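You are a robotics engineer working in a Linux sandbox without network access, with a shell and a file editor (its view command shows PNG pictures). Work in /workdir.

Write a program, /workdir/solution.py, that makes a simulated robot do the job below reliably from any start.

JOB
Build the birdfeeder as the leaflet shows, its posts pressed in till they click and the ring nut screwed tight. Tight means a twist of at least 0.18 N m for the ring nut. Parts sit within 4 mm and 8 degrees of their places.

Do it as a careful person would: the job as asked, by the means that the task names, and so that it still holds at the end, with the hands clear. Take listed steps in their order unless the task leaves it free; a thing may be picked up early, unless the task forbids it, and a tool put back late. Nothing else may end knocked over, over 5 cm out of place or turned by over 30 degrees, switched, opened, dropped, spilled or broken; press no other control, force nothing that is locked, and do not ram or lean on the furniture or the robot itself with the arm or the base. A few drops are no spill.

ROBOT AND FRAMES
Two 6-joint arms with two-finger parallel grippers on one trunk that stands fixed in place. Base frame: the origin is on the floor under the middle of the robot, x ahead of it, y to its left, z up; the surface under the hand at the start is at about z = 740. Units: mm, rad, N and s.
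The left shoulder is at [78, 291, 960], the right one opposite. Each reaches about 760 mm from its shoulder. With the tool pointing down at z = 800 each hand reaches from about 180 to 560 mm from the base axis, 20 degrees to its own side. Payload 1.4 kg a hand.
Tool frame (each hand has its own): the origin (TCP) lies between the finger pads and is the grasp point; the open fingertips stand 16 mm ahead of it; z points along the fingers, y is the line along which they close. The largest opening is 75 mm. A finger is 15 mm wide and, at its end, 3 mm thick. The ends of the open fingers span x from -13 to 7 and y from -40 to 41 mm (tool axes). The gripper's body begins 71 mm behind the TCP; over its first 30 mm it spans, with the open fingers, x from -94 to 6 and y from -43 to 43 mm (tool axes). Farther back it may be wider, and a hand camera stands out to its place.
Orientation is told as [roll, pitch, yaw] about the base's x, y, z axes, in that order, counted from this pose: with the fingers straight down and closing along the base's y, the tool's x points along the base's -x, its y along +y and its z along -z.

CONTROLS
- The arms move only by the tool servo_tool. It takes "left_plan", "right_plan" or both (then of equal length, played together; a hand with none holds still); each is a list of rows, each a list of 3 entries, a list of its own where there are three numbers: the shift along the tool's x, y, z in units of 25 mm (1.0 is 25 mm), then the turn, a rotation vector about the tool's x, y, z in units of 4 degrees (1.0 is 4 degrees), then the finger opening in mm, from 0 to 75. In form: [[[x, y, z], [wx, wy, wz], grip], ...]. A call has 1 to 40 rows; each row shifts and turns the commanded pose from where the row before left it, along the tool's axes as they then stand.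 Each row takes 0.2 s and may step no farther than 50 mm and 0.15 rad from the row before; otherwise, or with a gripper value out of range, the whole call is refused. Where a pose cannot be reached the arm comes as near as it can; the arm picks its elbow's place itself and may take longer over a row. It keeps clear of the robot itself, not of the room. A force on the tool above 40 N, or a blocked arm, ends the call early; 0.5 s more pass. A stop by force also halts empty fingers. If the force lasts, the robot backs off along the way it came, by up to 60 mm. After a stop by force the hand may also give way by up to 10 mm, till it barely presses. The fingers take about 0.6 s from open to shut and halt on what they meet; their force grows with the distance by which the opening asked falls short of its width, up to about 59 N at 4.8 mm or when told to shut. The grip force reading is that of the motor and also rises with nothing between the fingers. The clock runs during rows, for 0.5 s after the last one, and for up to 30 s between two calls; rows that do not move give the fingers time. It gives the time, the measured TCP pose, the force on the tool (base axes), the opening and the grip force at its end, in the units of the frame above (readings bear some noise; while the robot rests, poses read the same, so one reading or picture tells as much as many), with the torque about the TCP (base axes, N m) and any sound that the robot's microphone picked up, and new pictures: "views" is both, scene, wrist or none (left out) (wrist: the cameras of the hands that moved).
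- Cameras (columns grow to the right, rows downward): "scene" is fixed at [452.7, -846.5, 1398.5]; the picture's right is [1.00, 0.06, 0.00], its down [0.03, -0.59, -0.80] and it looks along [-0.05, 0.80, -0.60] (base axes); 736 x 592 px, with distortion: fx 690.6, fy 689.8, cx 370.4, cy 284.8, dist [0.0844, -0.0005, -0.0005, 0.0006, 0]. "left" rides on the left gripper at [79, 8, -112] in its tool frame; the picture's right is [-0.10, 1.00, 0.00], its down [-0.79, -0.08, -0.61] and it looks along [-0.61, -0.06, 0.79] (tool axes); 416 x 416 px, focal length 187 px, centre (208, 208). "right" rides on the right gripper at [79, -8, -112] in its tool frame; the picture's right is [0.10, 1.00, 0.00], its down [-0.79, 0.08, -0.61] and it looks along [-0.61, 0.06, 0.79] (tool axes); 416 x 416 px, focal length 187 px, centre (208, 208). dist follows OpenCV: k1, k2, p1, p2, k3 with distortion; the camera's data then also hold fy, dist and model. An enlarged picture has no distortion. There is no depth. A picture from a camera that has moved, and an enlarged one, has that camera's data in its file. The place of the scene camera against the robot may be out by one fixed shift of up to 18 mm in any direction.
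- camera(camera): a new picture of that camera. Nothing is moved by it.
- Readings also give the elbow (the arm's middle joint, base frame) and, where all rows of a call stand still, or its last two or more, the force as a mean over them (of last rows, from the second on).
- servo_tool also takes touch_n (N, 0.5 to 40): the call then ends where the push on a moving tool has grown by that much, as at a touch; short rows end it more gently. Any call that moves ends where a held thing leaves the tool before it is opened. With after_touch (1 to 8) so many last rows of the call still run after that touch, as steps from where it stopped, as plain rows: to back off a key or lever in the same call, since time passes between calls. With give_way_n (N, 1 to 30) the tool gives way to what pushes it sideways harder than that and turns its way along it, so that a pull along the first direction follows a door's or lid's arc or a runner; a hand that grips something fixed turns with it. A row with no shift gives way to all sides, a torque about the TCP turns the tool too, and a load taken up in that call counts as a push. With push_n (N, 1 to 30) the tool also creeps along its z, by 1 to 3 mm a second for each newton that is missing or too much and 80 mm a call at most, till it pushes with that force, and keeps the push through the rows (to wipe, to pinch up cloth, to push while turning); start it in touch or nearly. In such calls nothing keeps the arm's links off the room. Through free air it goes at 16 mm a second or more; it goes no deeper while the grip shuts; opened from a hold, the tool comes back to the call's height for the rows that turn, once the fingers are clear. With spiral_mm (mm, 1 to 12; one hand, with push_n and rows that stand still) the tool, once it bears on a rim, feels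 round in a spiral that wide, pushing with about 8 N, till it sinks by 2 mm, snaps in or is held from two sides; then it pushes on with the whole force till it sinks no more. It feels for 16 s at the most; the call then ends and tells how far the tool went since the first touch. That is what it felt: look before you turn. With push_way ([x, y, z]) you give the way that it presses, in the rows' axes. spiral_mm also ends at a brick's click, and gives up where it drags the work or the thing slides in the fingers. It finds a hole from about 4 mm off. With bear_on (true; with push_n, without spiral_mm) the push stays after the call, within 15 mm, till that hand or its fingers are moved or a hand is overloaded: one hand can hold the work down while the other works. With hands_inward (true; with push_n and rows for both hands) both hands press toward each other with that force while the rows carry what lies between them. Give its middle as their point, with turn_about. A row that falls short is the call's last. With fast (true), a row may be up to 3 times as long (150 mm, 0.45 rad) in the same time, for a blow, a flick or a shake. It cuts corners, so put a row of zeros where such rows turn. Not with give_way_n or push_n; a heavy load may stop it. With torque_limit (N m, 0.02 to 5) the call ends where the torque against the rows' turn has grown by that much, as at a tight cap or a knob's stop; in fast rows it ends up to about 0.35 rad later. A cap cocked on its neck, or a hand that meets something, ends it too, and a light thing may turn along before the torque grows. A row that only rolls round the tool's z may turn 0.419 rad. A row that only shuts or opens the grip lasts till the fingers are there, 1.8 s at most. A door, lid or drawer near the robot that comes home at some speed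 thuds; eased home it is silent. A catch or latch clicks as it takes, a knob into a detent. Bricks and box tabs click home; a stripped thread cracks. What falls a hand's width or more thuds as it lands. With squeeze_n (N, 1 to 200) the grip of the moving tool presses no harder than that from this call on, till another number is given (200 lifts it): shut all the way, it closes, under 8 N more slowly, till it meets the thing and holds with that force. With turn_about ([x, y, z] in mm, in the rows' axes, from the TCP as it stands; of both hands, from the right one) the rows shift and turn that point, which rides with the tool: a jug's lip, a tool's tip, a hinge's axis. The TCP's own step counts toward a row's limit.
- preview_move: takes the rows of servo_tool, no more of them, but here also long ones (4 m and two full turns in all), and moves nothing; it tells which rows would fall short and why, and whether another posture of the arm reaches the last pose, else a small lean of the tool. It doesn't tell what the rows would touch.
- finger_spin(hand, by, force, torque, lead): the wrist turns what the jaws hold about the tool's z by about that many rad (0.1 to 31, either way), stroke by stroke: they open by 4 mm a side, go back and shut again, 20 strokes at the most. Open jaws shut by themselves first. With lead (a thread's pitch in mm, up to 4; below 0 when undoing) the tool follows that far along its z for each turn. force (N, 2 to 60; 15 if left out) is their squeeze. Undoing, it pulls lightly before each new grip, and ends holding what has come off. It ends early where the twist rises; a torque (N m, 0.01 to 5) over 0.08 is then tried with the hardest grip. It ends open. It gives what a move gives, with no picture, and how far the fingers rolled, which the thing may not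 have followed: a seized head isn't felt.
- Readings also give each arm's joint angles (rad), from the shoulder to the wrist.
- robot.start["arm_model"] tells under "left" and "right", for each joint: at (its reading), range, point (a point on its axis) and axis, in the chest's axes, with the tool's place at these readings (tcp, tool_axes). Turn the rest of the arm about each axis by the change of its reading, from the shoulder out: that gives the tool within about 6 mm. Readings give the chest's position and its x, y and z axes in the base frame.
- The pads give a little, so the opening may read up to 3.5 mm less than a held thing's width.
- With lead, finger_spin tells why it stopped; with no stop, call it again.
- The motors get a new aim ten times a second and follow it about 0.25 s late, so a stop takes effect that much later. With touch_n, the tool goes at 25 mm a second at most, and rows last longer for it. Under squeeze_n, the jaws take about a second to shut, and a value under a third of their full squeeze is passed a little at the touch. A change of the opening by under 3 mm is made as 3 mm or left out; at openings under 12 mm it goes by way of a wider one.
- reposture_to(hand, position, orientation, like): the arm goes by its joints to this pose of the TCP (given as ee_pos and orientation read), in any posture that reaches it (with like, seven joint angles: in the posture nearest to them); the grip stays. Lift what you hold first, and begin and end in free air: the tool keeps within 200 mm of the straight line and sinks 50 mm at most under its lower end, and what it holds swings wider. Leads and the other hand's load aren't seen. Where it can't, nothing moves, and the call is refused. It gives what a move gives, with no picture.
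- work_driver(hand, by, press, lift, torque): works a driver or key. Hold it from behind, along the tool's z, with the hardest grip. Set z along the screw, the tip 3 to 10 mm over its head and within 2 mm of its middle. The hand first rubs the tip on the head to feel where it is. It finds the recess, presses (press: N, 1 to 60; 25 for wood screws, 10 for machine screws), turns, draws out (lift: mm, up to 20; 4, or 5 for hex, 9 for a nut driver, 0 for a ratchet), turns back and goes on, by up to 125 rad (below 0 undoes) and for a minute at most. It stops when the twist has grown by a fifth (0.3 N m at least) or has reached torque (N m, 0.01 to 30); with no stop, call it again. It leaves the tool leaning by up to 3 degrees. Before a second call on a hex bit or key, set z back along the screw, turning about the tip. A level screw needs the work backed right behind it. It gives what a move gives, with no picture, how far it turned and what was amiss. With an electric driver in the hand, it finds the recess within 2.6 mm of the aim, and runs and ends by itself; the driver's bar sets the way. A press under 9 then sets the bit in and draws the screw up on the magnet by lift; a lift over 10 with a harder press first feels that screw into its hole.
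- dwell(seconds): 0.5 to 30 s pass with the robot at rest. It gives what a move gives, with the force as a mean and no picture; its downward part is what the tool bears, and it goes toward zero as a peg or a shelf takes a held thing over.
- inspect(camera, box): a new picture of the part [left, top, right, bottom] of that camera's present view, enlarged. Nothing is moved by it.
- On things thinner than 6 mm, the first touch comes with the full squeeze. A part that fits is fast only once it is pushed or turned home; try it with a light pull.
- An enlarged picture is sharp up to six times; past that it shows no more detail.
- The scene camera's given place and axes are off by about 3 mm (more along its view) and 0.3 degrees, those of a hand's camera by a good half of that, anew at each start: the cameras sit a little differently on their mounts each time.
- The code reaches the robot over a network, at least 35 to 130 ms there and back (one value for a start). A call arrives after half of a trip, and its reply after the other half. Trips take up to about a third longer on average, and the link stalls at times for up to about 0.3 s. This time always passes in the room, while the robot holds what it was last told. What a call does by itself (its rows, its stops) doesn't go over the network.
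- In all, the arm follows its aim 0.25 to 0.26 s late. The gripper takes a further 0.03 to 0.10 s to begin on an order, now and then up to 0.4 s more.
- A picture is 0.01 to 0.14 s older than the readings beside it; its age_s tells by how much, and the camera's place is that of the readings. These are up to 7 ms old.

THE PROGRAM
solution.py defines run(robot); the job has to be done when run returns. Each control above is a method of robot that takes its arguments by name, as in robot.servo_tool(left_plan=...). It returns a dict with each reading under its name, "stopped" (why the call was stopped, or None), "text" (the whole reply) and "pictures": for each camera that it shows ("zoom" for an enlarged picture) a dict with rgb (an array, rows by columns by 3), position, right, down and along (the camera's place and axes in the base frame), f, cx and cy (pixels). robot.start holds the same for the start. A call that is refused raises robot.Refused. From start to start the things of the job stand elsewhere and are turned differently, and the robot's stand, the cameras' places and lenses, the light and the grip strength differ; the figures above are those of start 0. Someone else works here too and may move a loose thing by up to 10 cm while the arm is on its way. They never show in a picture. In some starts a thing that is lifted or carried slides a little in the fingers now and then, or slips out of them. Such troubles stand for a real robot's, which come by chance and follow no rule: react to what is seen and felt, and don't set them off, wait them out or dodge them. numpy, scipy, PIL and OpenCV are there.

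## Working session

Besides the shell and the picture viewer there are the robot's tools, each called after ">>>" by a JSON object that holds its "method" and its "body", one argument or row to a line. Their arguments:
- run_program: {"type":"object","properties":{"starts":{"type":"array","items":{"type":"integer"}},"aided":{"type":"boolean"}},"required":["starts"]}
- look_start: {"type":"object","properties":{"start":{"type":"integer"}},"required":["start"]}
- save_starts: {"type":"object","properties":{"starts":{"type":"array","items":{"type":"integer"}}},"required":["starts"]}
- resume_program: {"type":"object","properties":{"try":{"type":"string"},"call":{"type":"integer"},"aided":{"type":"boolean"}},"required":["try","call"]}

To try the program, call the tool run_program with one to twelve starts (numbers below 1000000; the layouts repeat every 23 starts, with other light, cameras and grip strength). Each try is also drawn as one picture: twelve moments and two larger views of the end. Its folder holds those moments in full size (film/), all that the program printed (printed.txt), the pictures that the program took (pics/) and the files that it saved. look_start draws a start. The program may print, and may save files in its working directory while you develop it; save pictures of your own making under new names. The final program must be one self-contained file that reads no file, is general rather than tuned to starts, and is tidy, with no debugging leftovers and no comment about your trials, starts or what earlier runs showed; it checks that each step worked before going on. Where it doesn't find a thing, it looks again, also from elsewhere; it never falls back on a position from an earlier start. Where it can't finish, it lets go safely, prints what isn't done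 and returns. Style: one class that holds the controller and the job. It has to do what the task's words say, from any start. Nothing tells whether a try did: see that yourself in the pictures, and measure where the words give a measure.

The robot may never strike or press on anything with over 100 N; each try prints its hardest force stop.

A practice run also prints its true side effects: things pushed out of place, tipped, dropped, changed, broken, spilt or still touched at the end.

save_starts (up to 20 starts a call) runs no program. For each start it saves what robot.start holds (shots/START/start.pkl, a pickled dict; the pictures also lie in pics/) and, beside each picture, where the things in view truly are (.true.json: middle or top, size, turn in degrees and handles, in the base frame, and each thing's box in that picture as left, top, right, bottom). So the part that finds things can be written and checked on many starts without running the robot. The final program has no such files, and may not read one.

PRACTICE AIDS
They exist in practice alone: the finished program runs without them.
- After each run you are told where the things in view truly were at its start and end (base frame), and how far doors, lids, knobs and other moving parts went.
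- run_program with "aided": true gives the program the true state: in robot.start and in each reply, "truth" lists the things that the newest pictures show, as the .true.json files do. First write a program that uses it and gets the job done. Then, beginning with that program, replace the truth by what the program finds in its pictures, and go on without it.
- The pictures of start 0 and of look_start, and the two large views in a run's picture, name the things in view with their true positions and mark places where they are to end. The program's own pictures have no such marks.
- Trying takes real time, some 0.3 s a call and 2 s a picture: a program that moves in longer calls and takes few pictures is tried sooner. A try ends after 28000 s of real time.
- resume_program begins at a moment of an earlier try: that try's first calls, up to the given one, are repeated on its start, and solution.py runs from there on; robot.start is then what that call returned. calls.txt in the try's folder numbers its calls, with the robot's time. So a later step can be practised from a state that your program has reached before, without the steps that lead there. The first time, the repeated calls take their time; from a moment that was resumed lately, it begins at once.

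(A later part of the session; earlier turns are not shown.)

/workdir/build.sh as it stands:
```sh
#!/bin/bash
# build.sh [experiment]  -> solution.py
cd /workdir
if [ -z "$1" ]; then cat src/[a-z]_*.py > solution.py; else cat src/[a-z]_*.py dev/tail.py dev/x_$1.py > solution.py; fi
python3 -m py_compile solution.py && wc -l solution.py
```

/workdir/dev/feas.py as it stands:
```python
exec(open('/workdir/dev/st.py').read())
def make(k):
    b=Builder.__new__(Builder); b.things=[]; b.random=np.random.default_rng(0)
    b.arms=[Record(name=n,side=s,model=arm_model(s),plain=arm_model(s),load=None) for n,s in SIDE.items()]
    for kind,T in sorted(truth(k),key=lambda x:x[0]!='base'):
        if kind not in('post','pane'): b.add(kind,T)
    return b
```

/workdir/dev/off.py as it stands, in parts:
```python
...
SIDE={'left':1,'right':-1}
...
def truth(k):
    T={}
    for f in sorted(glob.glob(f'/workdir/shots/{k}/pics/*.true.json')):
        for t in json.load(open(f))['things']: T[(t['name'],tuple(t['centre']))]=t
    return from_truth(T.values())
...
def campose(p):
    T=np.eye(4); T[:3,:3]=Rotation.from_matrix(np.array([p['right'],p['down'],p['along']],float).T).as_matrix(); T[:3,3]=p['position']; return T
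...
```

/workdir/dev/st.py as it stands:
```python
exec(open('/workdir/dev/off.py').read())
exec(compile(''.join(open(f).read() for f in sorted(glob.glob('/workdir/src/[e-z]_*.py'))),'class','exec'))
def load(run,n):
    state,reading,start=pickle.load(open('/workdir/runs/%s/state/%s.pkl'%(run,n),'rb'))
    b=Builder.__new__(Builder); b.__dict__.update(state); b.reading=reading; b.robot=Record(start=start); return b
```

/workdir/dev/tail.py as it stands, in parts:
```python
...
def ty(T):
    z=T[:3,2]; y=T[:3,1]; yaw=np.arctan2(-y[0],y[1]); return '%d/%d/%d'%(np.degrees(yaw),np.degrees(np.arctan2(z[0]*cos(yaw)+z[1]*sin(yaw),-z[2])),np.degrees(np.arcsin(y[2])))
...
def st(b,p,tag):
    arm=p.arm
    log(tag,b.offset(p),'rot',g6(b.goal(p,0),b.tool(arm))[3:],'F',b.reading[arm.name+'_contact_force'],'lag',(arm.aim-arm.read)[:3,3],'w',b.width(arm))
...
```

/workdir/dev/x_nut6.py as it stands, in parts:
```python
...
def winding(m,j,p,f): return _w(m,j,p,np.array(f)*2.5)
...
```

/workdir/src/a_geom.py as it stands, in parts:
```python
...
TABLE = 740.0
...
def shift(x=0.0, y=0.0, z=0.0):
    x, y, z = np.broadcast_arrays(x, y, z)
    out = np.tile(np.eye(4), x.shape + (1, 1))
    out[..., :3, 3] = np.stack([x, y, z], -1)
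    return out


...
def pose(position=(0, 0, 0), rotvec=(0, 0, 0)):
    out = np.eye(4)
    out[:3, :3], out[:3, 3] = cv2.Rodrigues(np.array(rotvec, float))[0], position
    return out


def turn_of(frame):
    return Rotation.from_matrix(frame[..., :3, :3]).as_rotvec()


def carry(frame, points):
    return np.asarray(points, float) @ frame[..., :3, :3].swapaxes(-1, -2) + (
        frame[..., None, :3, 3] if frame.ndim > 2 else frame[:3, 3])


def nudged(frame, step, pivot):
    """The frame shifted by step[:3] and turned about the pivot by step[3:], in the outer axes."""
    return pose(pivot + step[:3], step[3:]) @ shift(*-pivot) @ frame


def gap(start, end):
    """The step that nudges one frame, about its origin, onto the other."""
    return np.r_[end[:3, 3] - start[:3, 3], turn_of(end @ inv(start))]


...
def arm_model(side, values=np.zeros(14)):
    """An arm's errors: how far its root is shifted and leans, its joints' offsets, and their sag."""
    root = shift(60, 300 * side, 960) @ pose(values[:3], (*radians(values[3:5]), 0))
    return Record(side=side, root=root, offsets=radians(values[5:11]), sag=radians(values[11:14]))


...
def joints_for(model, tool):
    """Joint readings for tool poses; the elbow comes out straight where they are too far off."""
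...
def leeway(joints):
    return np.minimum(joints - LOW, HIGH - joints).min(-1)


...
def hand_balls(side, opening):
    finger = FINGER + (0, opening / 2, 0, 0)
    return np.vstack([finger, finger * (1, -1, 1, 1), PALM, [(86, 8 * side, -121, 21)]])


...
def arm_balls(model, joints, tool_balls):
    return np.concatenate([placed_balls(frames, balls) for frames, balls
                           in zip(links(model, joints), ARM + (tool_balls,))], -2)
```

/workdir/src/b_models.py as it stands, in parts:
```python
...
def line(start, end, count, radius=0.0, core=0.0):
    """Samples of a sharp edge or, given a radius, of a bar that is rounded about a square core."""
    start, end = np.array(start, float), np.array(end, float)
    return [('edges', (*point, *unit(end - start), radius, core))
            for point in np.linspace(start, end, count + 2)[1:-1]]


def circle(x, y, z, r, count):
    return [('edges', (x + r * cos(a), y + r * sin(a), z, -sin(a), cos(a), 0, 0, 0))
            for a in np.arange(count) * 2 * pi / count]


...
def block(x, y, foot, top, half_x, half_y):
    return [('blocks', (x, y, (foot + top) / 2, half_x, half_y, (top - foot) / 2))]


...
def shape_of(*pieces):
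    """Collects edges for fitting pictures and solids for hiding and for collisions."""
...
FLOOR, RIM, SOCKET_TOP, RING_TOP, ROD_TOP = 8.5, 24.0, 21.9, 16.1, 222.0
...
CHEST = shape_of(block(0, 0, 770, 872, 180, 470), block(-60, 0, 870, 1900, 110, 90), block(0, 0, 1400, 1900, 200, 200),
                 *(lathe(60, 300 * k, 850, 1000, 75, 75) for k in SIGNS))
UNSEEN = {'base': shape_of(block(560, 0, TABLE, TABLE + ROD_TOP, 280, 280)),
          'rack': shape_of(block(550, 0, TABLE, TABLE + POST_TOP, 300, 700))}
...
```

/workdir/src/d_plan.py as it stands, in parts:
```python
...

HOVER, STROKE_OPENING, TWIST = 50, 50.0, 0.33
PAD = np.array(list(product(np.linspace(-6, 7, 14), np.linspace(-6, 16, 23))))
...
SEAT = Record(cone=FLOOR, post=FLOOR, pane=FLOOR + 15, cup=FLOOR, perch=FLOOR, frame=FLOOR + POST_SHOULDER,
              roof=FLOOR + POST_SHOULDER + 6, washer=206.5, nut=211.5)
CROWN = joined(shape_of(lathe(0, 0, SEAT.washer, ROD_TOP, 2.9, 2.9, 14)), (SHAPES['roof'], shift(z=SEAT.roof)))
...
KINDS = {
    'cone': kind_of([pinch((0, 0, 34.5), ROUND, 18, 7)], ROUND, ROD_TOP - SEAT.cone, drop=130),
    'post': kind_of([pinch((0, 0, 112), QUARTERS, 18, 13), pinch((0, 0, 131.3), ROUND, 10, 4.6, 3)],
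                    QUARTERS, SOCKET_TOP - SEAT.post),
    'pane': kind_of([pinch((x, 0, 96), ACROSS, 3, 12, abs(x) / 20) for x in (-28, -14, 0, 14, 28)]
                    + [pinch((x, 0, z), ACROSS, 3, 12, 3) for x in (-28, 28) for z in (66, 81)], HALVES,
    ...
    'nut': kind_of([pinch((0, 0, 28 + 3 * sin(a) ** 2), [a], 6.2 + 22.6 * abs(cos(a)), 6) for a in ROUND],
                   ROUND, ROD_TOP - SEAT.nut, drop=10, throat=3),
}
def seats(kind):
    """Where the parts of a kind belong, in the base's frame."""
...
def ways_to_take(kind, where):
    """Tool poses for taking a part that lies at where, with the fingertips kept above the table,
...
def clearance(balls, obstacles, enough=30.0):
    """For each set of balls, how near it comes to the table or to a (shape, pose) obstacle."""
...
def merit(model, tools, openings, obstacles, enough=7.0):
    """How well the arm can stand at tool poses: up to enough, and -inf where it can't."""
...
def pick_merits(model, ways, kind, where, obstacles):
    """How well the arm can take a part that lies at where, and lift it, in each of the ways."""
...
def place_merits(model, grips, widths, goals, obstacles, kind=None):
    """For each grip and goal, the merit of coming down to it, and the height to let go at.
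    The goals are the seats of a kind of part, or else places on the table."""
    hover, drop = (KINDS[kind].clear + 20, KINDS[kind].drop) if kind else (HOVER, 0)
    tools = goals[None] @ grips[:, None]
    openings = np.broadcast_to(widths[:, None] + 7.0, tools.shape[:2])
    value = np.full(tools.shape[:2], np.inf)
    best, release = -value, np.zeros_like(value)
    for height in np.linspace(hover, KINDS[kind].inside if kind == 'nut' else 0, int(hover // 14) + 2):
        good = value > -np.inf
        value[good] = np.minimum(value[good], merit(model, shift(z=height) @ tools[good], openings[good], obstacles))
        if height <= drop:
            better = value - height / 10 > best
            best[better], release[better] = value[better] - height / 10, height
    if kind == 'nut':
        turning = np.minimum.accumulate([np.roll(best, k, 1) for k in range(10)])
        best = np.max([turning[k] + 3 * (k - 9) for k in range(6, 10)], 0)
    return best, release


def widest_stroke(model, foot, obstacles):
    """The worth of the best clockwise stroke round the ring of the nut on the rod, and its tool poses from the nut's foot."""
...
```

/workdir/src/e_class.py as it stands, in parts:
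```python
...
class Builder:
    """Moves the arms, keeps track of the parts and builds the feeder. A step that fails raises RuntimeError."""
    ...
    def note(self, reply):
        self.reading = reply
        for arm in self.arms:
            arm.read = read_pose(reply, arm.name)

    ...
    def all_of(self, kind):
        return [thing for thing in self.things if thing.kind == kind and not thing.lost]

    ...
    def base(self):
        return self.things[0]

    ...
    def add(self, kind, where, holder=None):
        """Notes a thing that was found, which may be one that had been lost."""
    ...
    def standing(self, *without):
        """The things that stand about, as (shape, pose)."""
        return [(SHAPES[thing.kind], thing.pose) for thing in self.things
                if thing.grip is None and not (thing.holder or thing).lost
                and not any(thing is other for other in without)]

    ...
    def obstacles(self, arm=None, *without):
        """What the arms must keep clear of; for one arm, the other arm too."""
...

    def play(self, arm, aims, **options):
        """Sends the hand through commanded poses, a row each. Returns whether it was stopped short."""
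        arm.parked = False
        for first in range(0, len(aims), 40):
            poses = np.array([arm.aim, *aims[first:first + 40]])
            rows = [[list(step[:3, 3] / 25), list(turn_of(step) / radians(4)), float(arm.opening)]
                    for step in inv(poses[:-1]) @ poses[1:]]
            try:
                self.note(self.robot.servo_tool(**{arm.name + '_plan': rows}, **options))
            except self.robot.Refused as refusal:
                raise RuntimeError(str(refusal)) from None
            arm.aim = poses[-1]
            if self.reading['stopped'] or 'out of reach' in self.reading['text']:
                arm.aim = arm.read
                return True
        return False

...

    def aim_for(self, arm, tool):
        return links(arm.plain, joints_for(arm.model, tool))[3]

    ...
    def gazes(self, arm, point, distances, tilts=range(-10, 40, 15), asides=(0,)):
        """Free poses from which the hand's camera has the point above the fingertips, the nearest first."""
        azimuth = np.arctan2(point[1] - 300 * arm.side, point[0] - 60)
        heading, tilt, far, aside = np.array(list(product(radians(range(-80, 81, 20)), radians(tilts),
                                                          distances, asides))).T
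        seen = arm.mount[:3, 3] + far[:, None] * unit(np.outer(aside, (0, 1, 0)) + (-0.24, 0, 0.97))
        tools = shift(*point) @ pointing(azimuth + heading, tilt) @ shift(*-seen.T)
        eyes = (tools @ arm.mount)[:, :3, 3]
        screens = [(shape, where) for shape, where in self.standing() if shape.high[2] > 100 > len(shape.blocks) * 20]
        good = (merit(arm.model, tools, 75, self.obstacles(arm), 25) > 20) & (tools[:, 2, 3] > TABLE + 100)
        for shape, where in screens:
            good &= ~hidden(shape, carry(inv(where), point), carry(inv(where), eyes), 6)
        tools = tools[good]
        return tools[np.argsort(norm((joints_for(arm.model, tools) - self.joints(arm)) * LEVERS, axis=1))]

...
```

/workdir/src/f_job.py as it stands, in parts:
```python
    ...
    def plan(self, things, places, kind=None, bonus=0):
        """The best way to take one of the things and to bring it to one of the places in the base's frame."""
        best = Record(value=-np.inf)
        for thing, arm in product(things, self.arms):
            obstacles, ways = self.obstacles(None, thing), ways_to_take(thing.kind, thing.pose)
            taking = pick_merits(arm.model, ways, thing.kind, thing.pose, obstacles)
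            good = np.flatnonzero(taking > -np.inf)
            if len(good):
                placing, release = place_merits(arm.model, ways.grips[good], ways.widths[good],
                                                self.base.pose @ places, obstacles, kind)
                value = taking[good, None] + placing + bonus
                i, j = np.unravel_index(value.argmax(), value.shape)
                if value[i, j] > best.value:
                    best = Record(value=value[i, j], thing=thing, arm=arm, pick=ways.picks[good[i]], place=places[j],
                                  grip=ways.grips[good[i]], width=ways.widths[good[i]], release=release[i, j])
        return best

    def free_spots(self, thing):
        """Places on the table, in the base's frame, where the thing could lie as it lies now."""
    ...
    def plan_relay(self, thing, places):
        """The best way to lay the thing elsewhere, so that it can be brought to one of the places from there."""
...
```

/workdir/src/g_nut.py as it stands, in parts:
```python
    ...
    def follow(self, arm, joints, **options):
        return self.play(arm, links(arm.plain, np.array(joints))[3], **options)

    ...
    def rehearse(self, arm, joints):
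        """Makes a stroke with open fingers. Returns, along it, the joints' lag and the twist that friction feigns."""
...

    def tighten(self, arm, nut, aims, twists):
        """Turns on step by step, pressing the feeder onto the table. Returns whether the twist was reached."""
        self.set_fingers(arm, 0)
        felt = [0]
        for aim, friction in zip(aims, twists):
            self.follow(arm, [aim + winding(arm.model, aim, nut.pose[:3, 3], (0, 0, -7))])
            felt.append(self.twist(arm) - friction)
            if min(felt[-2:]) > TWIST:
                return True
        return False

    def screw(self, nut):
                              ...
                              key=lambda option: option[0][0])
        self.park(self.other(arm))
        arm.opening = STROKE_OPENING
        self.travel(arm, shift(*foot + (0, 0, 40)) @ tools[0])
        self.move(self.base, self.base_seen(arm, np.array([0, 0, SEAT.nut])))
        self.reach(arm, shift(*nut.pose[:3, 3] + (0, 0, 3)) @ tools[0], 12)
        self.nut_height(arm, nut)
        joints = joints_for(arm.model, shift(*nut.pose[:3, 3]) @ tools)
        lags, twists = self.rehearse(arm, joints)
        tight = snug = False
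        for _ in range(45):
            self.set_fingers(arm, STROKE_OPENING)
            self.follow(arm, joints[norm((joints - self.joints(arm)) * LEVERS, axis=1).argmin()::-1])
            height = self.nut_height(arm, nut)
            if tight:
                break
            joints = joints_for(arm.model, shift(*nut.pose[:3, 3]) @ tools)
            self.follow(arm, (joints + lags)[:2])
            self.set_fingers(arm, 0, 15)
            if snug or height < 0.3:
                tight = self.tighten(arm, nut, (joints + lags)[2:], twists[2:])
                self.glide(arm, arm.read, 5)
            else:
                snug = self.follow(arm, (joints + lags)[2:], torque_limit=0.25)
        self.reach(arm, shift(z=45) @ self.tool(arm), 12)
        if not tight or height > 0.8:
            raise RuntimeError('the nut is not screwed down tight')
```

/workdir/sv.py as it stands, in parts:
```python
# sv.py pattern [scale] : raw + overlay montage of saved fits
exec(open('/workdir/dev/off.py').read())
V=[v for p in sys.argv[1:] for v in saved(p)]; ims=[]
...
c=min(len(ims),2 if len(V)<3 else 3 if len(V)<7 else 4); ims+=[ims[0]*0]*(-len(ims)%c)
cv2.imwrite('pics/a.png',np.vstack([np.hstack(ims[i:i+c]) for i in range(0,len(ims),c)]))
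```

```bash
cd /workdir && python3 - <<'EOF'
p='src/e_class.py'; s=open(p).read()
a=s.index('    def play(self'); e=s.index('    def aim_for')
s=s[:a]+'''    def play(self, arm, aims, pace=48.0, **options):
        """Sends the hand through commanded poses, by at most pace mm a row. Returns whether it was stopped short."""
        poses, arm.parked = [arm.aim], False
        for aim in aims:
            start, step = poses[-1], gap(poses[-1], aim)
            count = int(max(norm(step[:3]) / pace, norm(step[3:]) / 0.14)) + 1
            poses += [nudged(start, step * k / count, start[:3, 3]) for k in range(1, count + 1)]
        for first in range(0, len(poses) - 1, 40):
            part = np.array(poses[first:first + 41])
            rows = [[list(step[:3, 3] / 25), list(turn_of(step) / radians(4)), float(arm.opening)]
                    for step in inv(part[:-1]) @ part[1:]]
            try:
                self.note(self.robot.servo_tool(**{arm.name + '_plan': rows}, **options))
            except self.robot.Refused as refusal:
                raise RuntimeError(str(refusal)) from None
            arm.aim = part[-1]
            if self.reading['stopped'] or 'out of reach' in self.reading['text']:
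                arm.aim = arm.read
                return True
        return False

    def glide(self, arm, aim, pace=20.0, **options):
        """Moves the commanded pose straight to aim."""
        return self.play(arm, [aim], pace, **options)

'''+s[e:]
open(p,'w').write(s)
EOF
grep -n "rests" src/[ef]*.py; ./build.sh nut6
```

```text
1776 solution.py
```

>>> {"method": "resume_program", "body": {
  "try": "044_start0",
  "call": 960,
  "aided": true
}}

```text
start 0: the program ran to its end; ended at 1463 s after 16 calls; force stops 0; side effects: birds nut is still touched; picture: runs/046_start0/film.png
truly, at the start (base frame, mm): birdfeeder base middle [435.0, 100.0, 851.0], turned -90.0 degrees; seed cone middle [310.0, 356.0, 761.0], turned 91.0 degrees; amber pane middle [468.0, -137.0, 798.0], turned -91.0 degrees; bird perch middle [251.0, -178.0, 761.0], turned -146.0 degrees; amber pane middle [467.0, -261.0, 798.0], turned -91.0 degrees; bird perch middle [589.0, 35.0, 761.0], turned -104.0 degrees; amber pane middle [416.0, -137.0, 798.0], turned -91.0 degrees; bird perch middle [252.0, 0.0, 761.0], turned -43.0 degrees; amber pane middle [415.0, -261.0, 798.0], turned -91.0 degrees; bird perch middle [654.0, -365.0, 761.0], turned -112.0 degrees; jelly cup middle [609.0, 178.0, 753.0], turned 144.0 degrees; jelly cup middle [259.0, 202.0, 753.0], turned -123.0 degrees; top frame middle [291.0, 491.0, 746.0], turned -169.0 degrees; birdfeeder roof middle [606.0, 424.0, 773.0], turned -77.0 degrees; roof washer middle [252.0, 98.0, 742.0], turned 177.0 degrees; corner post middle [526.0, -95.0, 812.0], turned -91.0 degrees
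truly, at the end (base frame, mm): birdfeeder base middle [445.0, 109.0, 851.0], turned -125.0 degrees; bird perch middle [533.0, 47.0, 769.0], turned -125.0 degrees; bird perch middle [384.0, 22.0, 769.0], turned 145.0 degrees; amber pane middle [482.0, 83.0, 818.0], turned -126.0 degrees; bird perch middle [507.0, 197.0, 769.0], turned -35.0 degrees; amber pane middle [419.0, 73.0, 818.0], turned 145.0 degrees; bird perch middle [358.0, 171.0, 769.0], turned -125.0 degrees; jelly cup middle [335.0, 90.0, 761.0], turned 155.0 degrees; birdfeeder roof middle [445.0, 108.0, 913.0], turned -125.0 degrees; roof washer middle [445.0, 108.0, 948.0], turned -173.0 degrees; corner post middle [508.0, 120.0, 816.0], turned 145.0 degrees; corner post middle [456.0, 46.0, 816.0], turned -36.0 degrees; corner post middle [383.0, 98.0, 816.0], turned -124.0 degrees; ring nut middle [446.0, 109.0, 973.0], turned -7.0 degrees; leaflet middle [796.0, 79.0, 873.0], turned -77.0 degrees; parts holder middle [420.0, -199.0, 749.0], turned -91.0 degrees
```

```bash
cd /workdir && cut -c1-200 runs/046_start0/log.txt | tail -16
```

```text
[960 1447s 0w] resumed 044_start0 960 1446.9 [array([-0.3,  0.1, -0.8]), array([-0.2, -0.1,  0.1])]
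[964 1453s 20w]    tighten False w 6.9 Tz 0.62 F [0.4, -2.4, 14.0]
[965 1454s 24w]    tighten False w 7.1 Tz 0.86 F [-1.1, -4.9, 12.5]
[966 1455s 28w]    tighten False w 7.4 Tz 0.74 F [-1.1, -2.9, 12.0]
[967 1456s 32w]    tighten False w 7.6 Tz 0.96 F [-2.4, -3.9, 14.0]
[968 1457s 36w]    tighten False w 7.8 Tz 1.03 F [-2.6, -4.6, 13.4]
[969 1458s 40w]    tighten False w 8.1 Tz 1.0 F [-2.1, -3.4, 13.5]
[970 1458s 44w]    tighten False w 8.1 Tz 1.01 F [-1.2, -2.1, 13.0]
[971 1459s 47w]    tighten False w 8.5 Tz 1.1 F [0.1, -3.0, 12.6]
[972 1460s 51w]    tighten False w 8.5 Tz 1.05 F [-1.1, -2.6, 13.2]
[973 1461s 55w]    tighten False w 8.7 Tz 1.14 F [-1.5, -2.0, 13.1]
[974 1462s 59w]    tighten False w 8.7 Tz 1.32 F [-2.2, -2.3, 13.4]
[975 1463s 64w]    tighten False w 9.2 Tz 1.41 F [-3.5, -1.8, 13.9]
[976 1463s 65w] end {'roof': ([445.0, 108.0, 913.0], -125.0, 0), 'nut': ([446.0, 109.0, 973.0], -7.0, 0)}
```

```bash
cd /workdir && python3 - <<'EOF'
import json,glob
for k in range(12):
    T={}
    for f in sorted(glob.glob(f'shots/{k}/pics/*.true.json')):
        for t in json.load(open(f))['things']: T[t['name']]=t
    print(k,[(n.split()[-1],t['centre'],t['size'] if k==0 or 'leaf' in n else '',t['yaw'],t.get('tilt')) for n,t in T.items() if n.split()[-1] not in('pane','perch','cup','cone','frame','roof','washer')])
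EOF
cat feas.sh; ls runs/044_start0 runs/044_start0/film
```

```text
0 [('base', [435.0, 100.0, 851.0], [230.0, 230.0, 222.0], -90.0, 0), ('post', [526.0, -95.0, 812.0], [18.0, 18.0, 136.0], -91.0, 0)]
1 [('base', [513.0, 71.0, 851.0], '', -102.0, 0), ('post', [580.0, -140.0, 812.0], '', -90.0, 0)]
2 [('base', [464.0, 138.0, 851.0], '', 79.0, 0), ('post', [530.0, -40.0, 812.0], '', -90.0, 0)]
3 [('base', [440.0, 4.0, 851.0], '', 178.0, 0), ('post', [530.0, -190.0, 812.0], '', -90.0, 0)]
4 [('base', [453.0, 140.0, 851.0], '', -83.0, 0), ('post', [480.0, -40.0, 812.0], '', -90.0, 0)]
5 [('base', [430.0, 62.0, 851.0], '', 95.0, 0), ('post', [538.0, -136.0, 812.0], '', -91.0, 0)]
6 [('base', [479.0, -10.0, 851.0], '', 91.0, 0), ('post', [530.0, -190.0, 812.0], '', -90.0, 0)]
7 [('base', [350.0, 23.0, 851.0], '', -91.0, 0), ('post', [509.0, -176.0, 812.0], '', -88.0, 0)]
8 [('base', [450.0, 31.0, 851.0], '', -98.0, 0), ('post', [574.0, -154.0, 812.0], '', -92.0, 0)]
9 [('base', [418.0, -60.0, 851.0], '', 175.0, 0), ('post', [530.0, -240.0, 812.0], '', -90.0, 0)]
10 [('base', [364.0, 47.0, 851.0], '', -92.0, 0), ('post', [530.0, -140.0, 812.0], '', -90.0, 0)]
11 [('base', [415.0, 9.0, 851.0], '', -89.0, 0), ('post', [484.0, -181.0, 812.0], '', -89.0, 0)]
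export OMP_NUM_THREADS=1; (python3 dev/feas.py 0 1 2 3 4 5 > /tmp/f1.txt &  python3 dev/feas.py 6 7 8 9 10 11 > /tmp/f2.txt; wait); cat /tmp/f1.txt /tmp/f2.txt | cut -d'|' -f$1 | cut -c1-330
runs/044_start0:
calls.txt
film
film.png
log.txt
moves.pkl
pics
printed.txt
solution.py
state
v

runs/044_start0/film:
00_1133s.png
01_1133s.png
02_1193s.png
03_1193s.png
04_1258s.png
05_1258s.png
06_1326s.png
07_1326s.png
08_1396s.png
09_1396s.png
10_1449s.png
11_1449s.png
```

View /workdir/runs/044_start0/film/11_1449s.png

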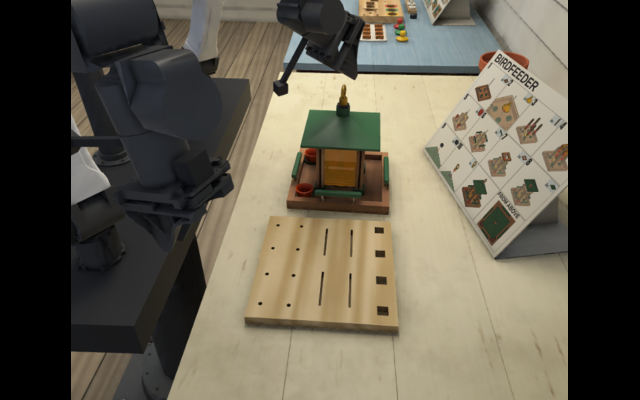

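```bash
cd /workdir && python3 - <<'EOF'
exec(open('/workdir/dev/off.py').read())
ims=[]
for k in range(12):
    f=f'shots/{k}/pics/000_scene.png'; d=json.load(open(f[:-4]+'.json')); im=cv2.imread(f); T=campose(d)
    # top view of the table plane
    X,Y=np.meshgrid(np.linspace(100,1100,400),np.linspace(700,-700,560)); P=carry(inv(T),np.stack([X,Y,X*0+TABLE],-1).reshape(-1,3))
    uv=cv2.projectPoints(P,np.zeros(3),np.zeros(3),np.array([[d.get('fx',d.get('f')),0,d['cx']],[0,d.get('fy',d.get('f')),d['cy']],[0,0,1]]),np.array(d.get('dist',[0]*5),float))[0].reshape(560,400,2).astype(np.float32)
    t=cv2.remap(im,uv,None,cv2.INTER_LINEAR)
    for x in (600,700,800): cv2.line(t,(int((x-100)*0.4),0),(int((x-100)*0.4),560),(255,0,0),1)
    ims.append(cv2.resize(cv2.putText(t,str(k),(5,20),0,0.7,(0,255,0),2),None,fx=0.7,fy=0.7,interpolation=cv2.INTER_AREA))
cv2.imwrite('pics/a.png',np.vstack([np.hstack(ims[i:i+6]) for i in (0,6)]))
EOF
```

```text
(no output)
```

View /workdir/pics/a.png

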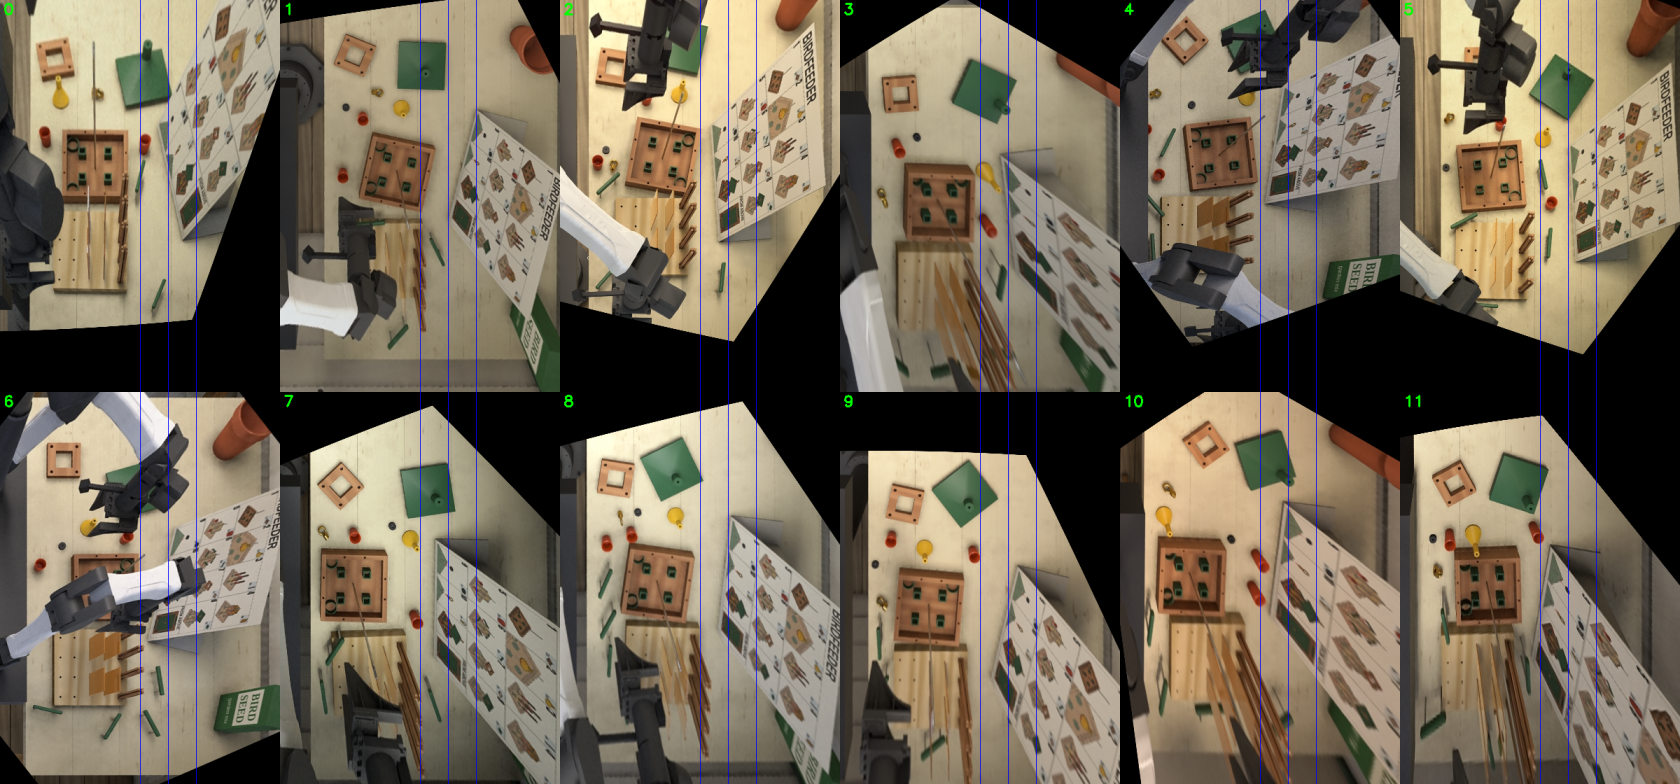

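```bash
cd /workdir && python3 - <<'EOF'
p='src/d_plan.py'; s=open(p).read()
s=s.replace("washer=206.5, nut=211.5)","washer=206.5, nut=217.2)\nWASHER_TOP = SEAT.washer + 5")
s=s.replace("ROUND, ROD_TOP - SEAT.nut, drop=10, throat=3),","ROUND, ROD_TOP - SEAT.nut, throat=3),")
s=s.replace("np.linspace(hover, KINDS[kind].inside if kind == 'nut' else 0, int(hover // 14) + 2)","np.linspace(hover, 0, int(hover // 14) + 2)")
s=s.replace('''    if kind == 'nut':
        turning = np.minimum.accumulate([np.roll(best, k, 1) for k in range(10)])
        best = np.max([turning[k] + 3 * (k - 9) for k in range(6, 10)], 0)
''','')
s=s.replace("50, 50.0, 0.33","50, 50.0, 0.36")
open(p,'w').write(s)
p='src/g_nut.py'; s=open(p).read()
s=s.replace("SEAT.nut","WASHER_TOP")
s=s.replace('''    def tighten(self, arm, nut, aims, twists):
        """Turns on step by step, pressing the feeder onto the table. Returns whether the twist was reached."""''','''    def tighten(self, arm, aims, twists):
        """Turns on step by step with the hardest grip. Returns whether the twist was reached."""''')
s=s.replace("self.follow(arm, [aim + winding(arm.model, aim, nut.pose[:3, 3], (0, 0, -7))])","self.follow(arm, [aim])")
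s=s.replace('''        lags, twists = self.rehearse(arm, joints)
''','''        lags, twists = self.rehearse(arm, joints)
        newton = np.array([winding(arm.model, aim, nut.pose[:3, 3], (0, 0, -1)) for aim in joints])
''')
s=s.replace("self.tighten(arm, nut, (joints + lags)[2:], twists[2:])","self.tighten(arm, (joints + lags + 7 * newton)[2:], twists[2:])")
s=s.replace("self.follow(arm, (joints + lags)[2:], torque_limit=0.25)","self.follow(arm, (joints + lags + 2 * newton)[2:], torque_limit=0.25)")
s=s.replace("if snug or height < 0.3:","if (snug and height < 1.5) or height < 0.2:").replace("height > 0.8:","height > 1.2:")
open(p,'w').write(s)
p='src/b_models.py'; s=open(p).read()
s=s.replace("UNSEEN = {","LEAFLET = shape_of(block(800, 0, TABLE, 880, 190, 350), block(830, 0, TABLE, 1020, 150, 350))\nUNSEEN = {")
open(p,'w').write(s)
p='src/e_class.py'; s=open(p).read()
s=s.replace("good = (merit(arm.model, tools, 75, self.obstacles(arm), 25) > 20) & (tools[:, 2, 3] > TABLE + 100)","good = merit(arm.model, tools, 75, self.obstacles(arm) + [(LEAFLET, np.eye(4))], 25) > 20\n        good &= tools[:, 2, 3] > TABLE + 100")
open(p,'w').write(s)
p='src/f_job.py'; s=open(p).read()
s=s.replace("grip=ways.grips[good[i]], width=ways.widths[good[i]], release=release[i, j])","grip=ways.grips[good[i]], width=ways.widths[good[i]], release=release[i, j],\n                                  relay=kind is None)")
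open(p,'w').write(s)
EOF
cat > src/h_main.py <<'EOF'

    # ------------------------------------------------------------ the whole job

    def vacant(self, kind):
        """The seats for this kind of part that are still empty."""
        taken = [thing.pose[:2, 3] for thing in self.all_of(kind) if thing.holder is self.base]
        return [seat for seat in seats(kind) if all(norm((self.base.pose @ seat)[:2, 3] - spot) > 10 for spot in taken)]

    def choose(self, kind):
        """What to do next with a part of this kind. The far and the awkward seats are filled first."""
        loose = [thing for thing in self.all_of(kind) if thing.holder is not self.base]
        places = [seat @ KINDS[kind].turns for seat in self.vacant(kind)]
        plans = [plan for plan in (self.plan(loose, turns, kind) for turns in places) if plan.value > -np.inf]
        if plans:
            return min(plans, key=lambda plan: plan.value - 0.05 * (self.base.pose @ plan.place)[0, 3])
        for thing, turns in product(loose, places):
            plan = self.plan_relay(thing, turns) if thing.holder is None else Record(value=-np.inf)
            if plan.value > -np.inf:
                return plan
        raise RuntimeError('the %s cannot be brought to its place' % kind)
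EOF
cat > dev/feas.py <<'EOF'
exec(open('/workdir/dev/st.py').read())
def make(k):
    b=Builder.__new__(Builder); b.things=[]; b.random=np.random.default_rng(0)
    b.arms=[Record(name=n,side=s,model=arm_model(s),plain=arm_model(s),load=None) for n,s in SIDE.items()]
    for kind,T in sorted(truth(k),key=lambda x:x[0]!='base'):
        if kind not in('post','pane'): b.add(kind,T)
    return b
def dry(b,kinds=KINDS):
    out=[]
    for kind in kinds:
        o=kind; t0=time.time()
        while b.vacant(kind) and any(t.holder is not b.base for t in b.all_of(kind)):
            try: p=b.choose(kind)
            except RuntimeError as e: o+=' FAIL'; break
            o+=' %s%s%d'%('R' if p.relay else '',p.arm.name[0],p.value)
            p.thing.pose,p.thing.holder=b.base.pose@p.place,None if p.relay else b.base
        out.append(o+' (%.0fs)'%(time.time()-t0))
    return ' | '.join(out)
if __name__=='__main__':
    for k in map(int,sys.argv[1:]):
        b=make(k); print(k,dry(b),'stroke',[len(widest_stroke(a.model,carry(b.base.pose,(0,0,WASHER_TOP)),b.obstacles())[1]) for a in b.arms],flush=True)
EOF
time ./feas.sh 1-12 2>/dev/null || bash feas.sh 1-12
```

```text
0 cone l6 (0s) | post l12 r13 r12 r13 (3s) | pane l11 l11 r10 r10 (2s) | cup l11 r11 (0s) | perch l11 l11 r10 r5 (2s) | frame l10 (0s) | roof l12 (0s) | washer l9 (0s) | nut (0s) stroke [30, 28]
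1 cone l4 (0s) | post l7 r12 r12 r13 (2s) | pane r7 r10 l8 r0 (1s) | cup l11 l11 (1s) | perch r10 l13 r13 r4 (2s) | frame l9 (0s) | roof l12 (0s) | washer l9 (0s) | nut (0s) stroke [28, 27]
2 cone l6 (0s) | post l9 r12 r9 r13 (2s) | pane r10 l10 l11 r11 (2s) | cup l11 l10 (0s) | perch r0 l13 l11 r6 (2s) | frame l9 (0s) | roof l12 (0s) | washer l9 (0s) | nut (0s) stroke [28, 26]
3 cone l4 (0s) | post l9 r13 r13 r13 (2s) | pane l11 r10 r9 r10 (2s) | cup l11 r11 (0s) | perch r11 r12 r11 r7 (2s) | frame l9 (0s) | roof l12 (0s) | washer l9 (0s) | nut (0s) stroke [28, 28]
4 cone l6 (0s) | post r12 l12 r13 r12 (3s) | pane l11 l11 l10 l11 (3s) | cup r11 FAIL (1s) | perch l13 l10 r13 r3 (3s) | frame l10 (0s) | roof l12 (0s) | washer l9 (0s) | nut (0s) stroke [30, 26]
5 cone l4 (0s) | post l12 r13 r13 r13 (3s) | pane l11 l11 r8 r9 (2s) | cup r9 l11 (0s) | perch l13 r10 l10 r7 (3s) | frame l9 (0s) | roof l11 (0s) | washer l9 (0s) | nut (0s) stroke [30, 29]
6 cone l4 (0s) | post l9 r13 r13 r13 (2s) | pane l10 r10 r9 r10 (2s) | cup r10 l10 (0s) | perch r6 r10 r11 r2 (1s) | frame l9 (0s) | roof l12 (0s) | washer r9 (0s) | nut (0s) stroke [28, 29]
7 cone l6 (0s) | post r12 r13 r13 r13 (3s) | pane l11 r10 l10 r10 (2s) | cup l11 r10 (0s) | perch l13 r13 r13 r10 (2s) | frame l9 (0s) | roof l12 (0s) | washer l9 (0s) | nut (0s) stroke [29, 28]
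8 cone l5 (0s) | post l8 r13 r13 r13 (2s) | pane l10 l7 r9 r7 (1s) | cup l11 r11 (1s) | perch r10 l13 l13 r13 (3s) | frame l10 (0s) | roof l12 (0s) | washer l9 (0s) | nut (0s) stroke [29, 29]
9 cone r5 (0s) | post r12 r13 r13 r13 (3s) | pane r9 r9 r9 r9 (2s) | cup l10 l11 (0s) | perch r13 r13 r11 r10 (3s) | frame r9 (0s) | roof l12 (0s) | washer r6 (0s) | nut (0s) stroke [29, 29]
10 cone l5 (0s) | post l12 r13 r13 r13 (3s) | pane l11 l10 r9 r9 (3s) | cup l11 r10 (0s) | perch r13 r12 r10 l7 (3s) | frame l9 (0s) | roof l12 (0s) | washer l9 (0s) | nut (0s) stroke [29, 28]
11 cone l5 (0s) | post l12 r13 r13 r13 (4s) | pane l11 l11 r10 r10 (3s) | cup r11 l11 (1s) | perch l12 r13 r13 r11 (3s) | frame l9 (0s) | roof l12 (0s) | washer l7 (0s) | nut (0s) stroke [29, 28]
real	0m0.000s
user	0m0.000s
sys	0m0.000s
```

```bash
cd /workdir && cat > /tmp/c4.py <<'EOF'
__name__='x'
exec(open('/workdir/dev/feas.py').read())
b=make(4); t=min(b.all_of('cup'),key=lambda t:t.pose[0,3]); print(t.pose[:3,3])
for a in b.arms:
    w=ways_to_take('cup',t.pose); tools=t.pose@w.picks; q=joints_for(a.model,tools); q2=joints_for(a.model,shift(z=50)@tools); lw=np.minimum(leeway(q),leeway(q2))
    B=arm_balls(a.model,q,hand_balls(a.side,51)); B2=arm_balls(a.model,q2,hand_balls(a.side,51))
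    c1=np.minimum(clearance(B,[(CHEST,np.eye(4))]),clearance(B2,[(CHEST,np.eye(4))])); c2=clearance(B,b.standing(t))
    sc=np.minimum(np.minimum(c1,c2),(lw-0.09)*100)
    for i in np.argsort(-sc)[:6]: print(a.name,ty(tools[i]),'lee %.2f chest %.0f things %.0f'%(lw[i],c1[i],c2[i]),q[i])
    print((pick_merits(a.model,w,'cup',t.pose,b.obstacles(None,t))>-np.inf).sum())
print(b.plan_relay(t,b.vacant('cup')[0]@KINDS['cup'].turns).value, len(b.free_spots(t)))
EOF
python3 /tmp/c4.py
```

```text
[187. 223. 740.]
left 3/-11 lee 0.54 chest -2 things 18 [0.33 0.28 2.51 0.54 1.49 0.39]
left 3/-24 lee 0.60 chest -3 things 1 [0.28 0.5  2.32 0.73 1.43 0.32]
left -10/-11 lee 0.57 chest -5 things 19 [0.42 0.3  2.48 0.56 1.52 0.22]
left -10/-24 lee 0.57 chest -6 things 2 [0.39 0.53 2.28 0.76 1.49 0.18]
left 18/-11 lee 0.49 chest -9 things 19 [0.25 0.25 2.56 0.51 1.46 0.57]
left 18/-24 lee 0.64 chest -9 things 3 [0.17 0.47 2.38 0.68 1.37 0.46]
0
right -25/-11 lee -0.00 chest -12 things 20 [1.18 1.31 0.6  1.22 1.36 1.64]
right -25/-24 lee 0.13 chest -12 things 3 [1.12 1.33 0.63 1.17 1.13 1.57]
right -25/-35 lee 0.12 chest -12 things -9 [1.07 1.4  0.59 1.19 0.96 1.52]
right 154/54 lee 0.12 chest -14 things -10 [ 1.11  1.34  0.63  1.18  0.61 -1.58]
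right 154/65 lee -0.04 chest -15 things -15 [ 1.07  1.47  0.46  1.31  0.44 -1.67]
right -41/-11 lee 0.14 chest -17 things 19 [1.19 1.13 0.96 0.98 1.37 1.91]
0
-inf 192
```

```bash
cd /workdir && cat dev/x_body.py | cut -c1-200; python3 - <<'EOF'
exec(open('/workdir/dev/off.py').read())
ims=[]
for k in (4,5,2,8):
    f=f'shots/{k}/pics/000_scene.png'; d=json.load(open(f[:-4]+'.json')); im=cv2.imread(f); T=campose(d)
    K=np.array([[d.get('fx',d.get('f')),0,d['cx']],[0,d.get('fy',d.get('f')),d['cy']],[0,0,1]])
    for x,z,c in ((180,872,(0,0,255)),(180,770,(0,0,255)),(140,872,(0,255,0)),(100,872,(255,255,0))):
        P=carry(inv(T),np.linspace((x,-470,z),(x,470,z),40)); uv=cv2.projectPoints(P,np.zeros(3),np.zeros(3),K,np.array(d.get('dist',[0]*5),float))[0][:,0]
        for p in uv: cv2.circle(im,tuple(p.astype(int).tolist()),1,c,-1)
    ims.append(np.uint8(255*(im/255)**0.7))
cv2.imwrite('pics/a.png',np.vstack([np.hstack(ims[i:i+2]) for i in (0,2)]))
EOF
```

```text
def run(robot):
    b=Builder(robot); R=np.random.default_rng(1); out=[]
    for arm in b.arms: b.things=[]; UNSEEN.clear(); b.park(arm)
    for arm in b.arms:
        b.travel(arm,shift(400,200*arm.side,950)@pointing(0,0.2))
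        n=0
        while n<330:
            p=np.array([R.uniform(170,380),R.uniform(-250,560)*arm.side,R.uniform(745,980)])
            az=np.arctan2(p[1]-300*arm.side,p[0]-60)
            T=shift(*p)@pointing(az+R.uniform(-1.4,1.4),R.uniform(-0.45,1.5))
            q=joints_for(arm.plain,T)
            if leeway(q)<0.1: continue
            B=arm_balls(arm.plain,q[None],hand_balls(arm.side,30)); c=clearance(B,[(CHEST,np.eye(4))],200)[0]
            B=B[0]; c=(distance(CHEST,B[:,:3])-B[:,3]).min()
            if not -10<c<60 or (B[:,2]-B[:,3]).min()<730: continue
            step=inv(arm.aim)@T; n+=1
            try: r=robot.preview_move(**{arm.name+'_plan':[[list(step[:3,3]/25),list(turn_of(step)/radians(4)),30.0]]})['text']
            except robot.Refused as e: r='REF '+str(e)
            out.append((arm.side,T,c,r))
        b.park(arm)
    pickle.dump(out,open('body.pkl','wb'))
```

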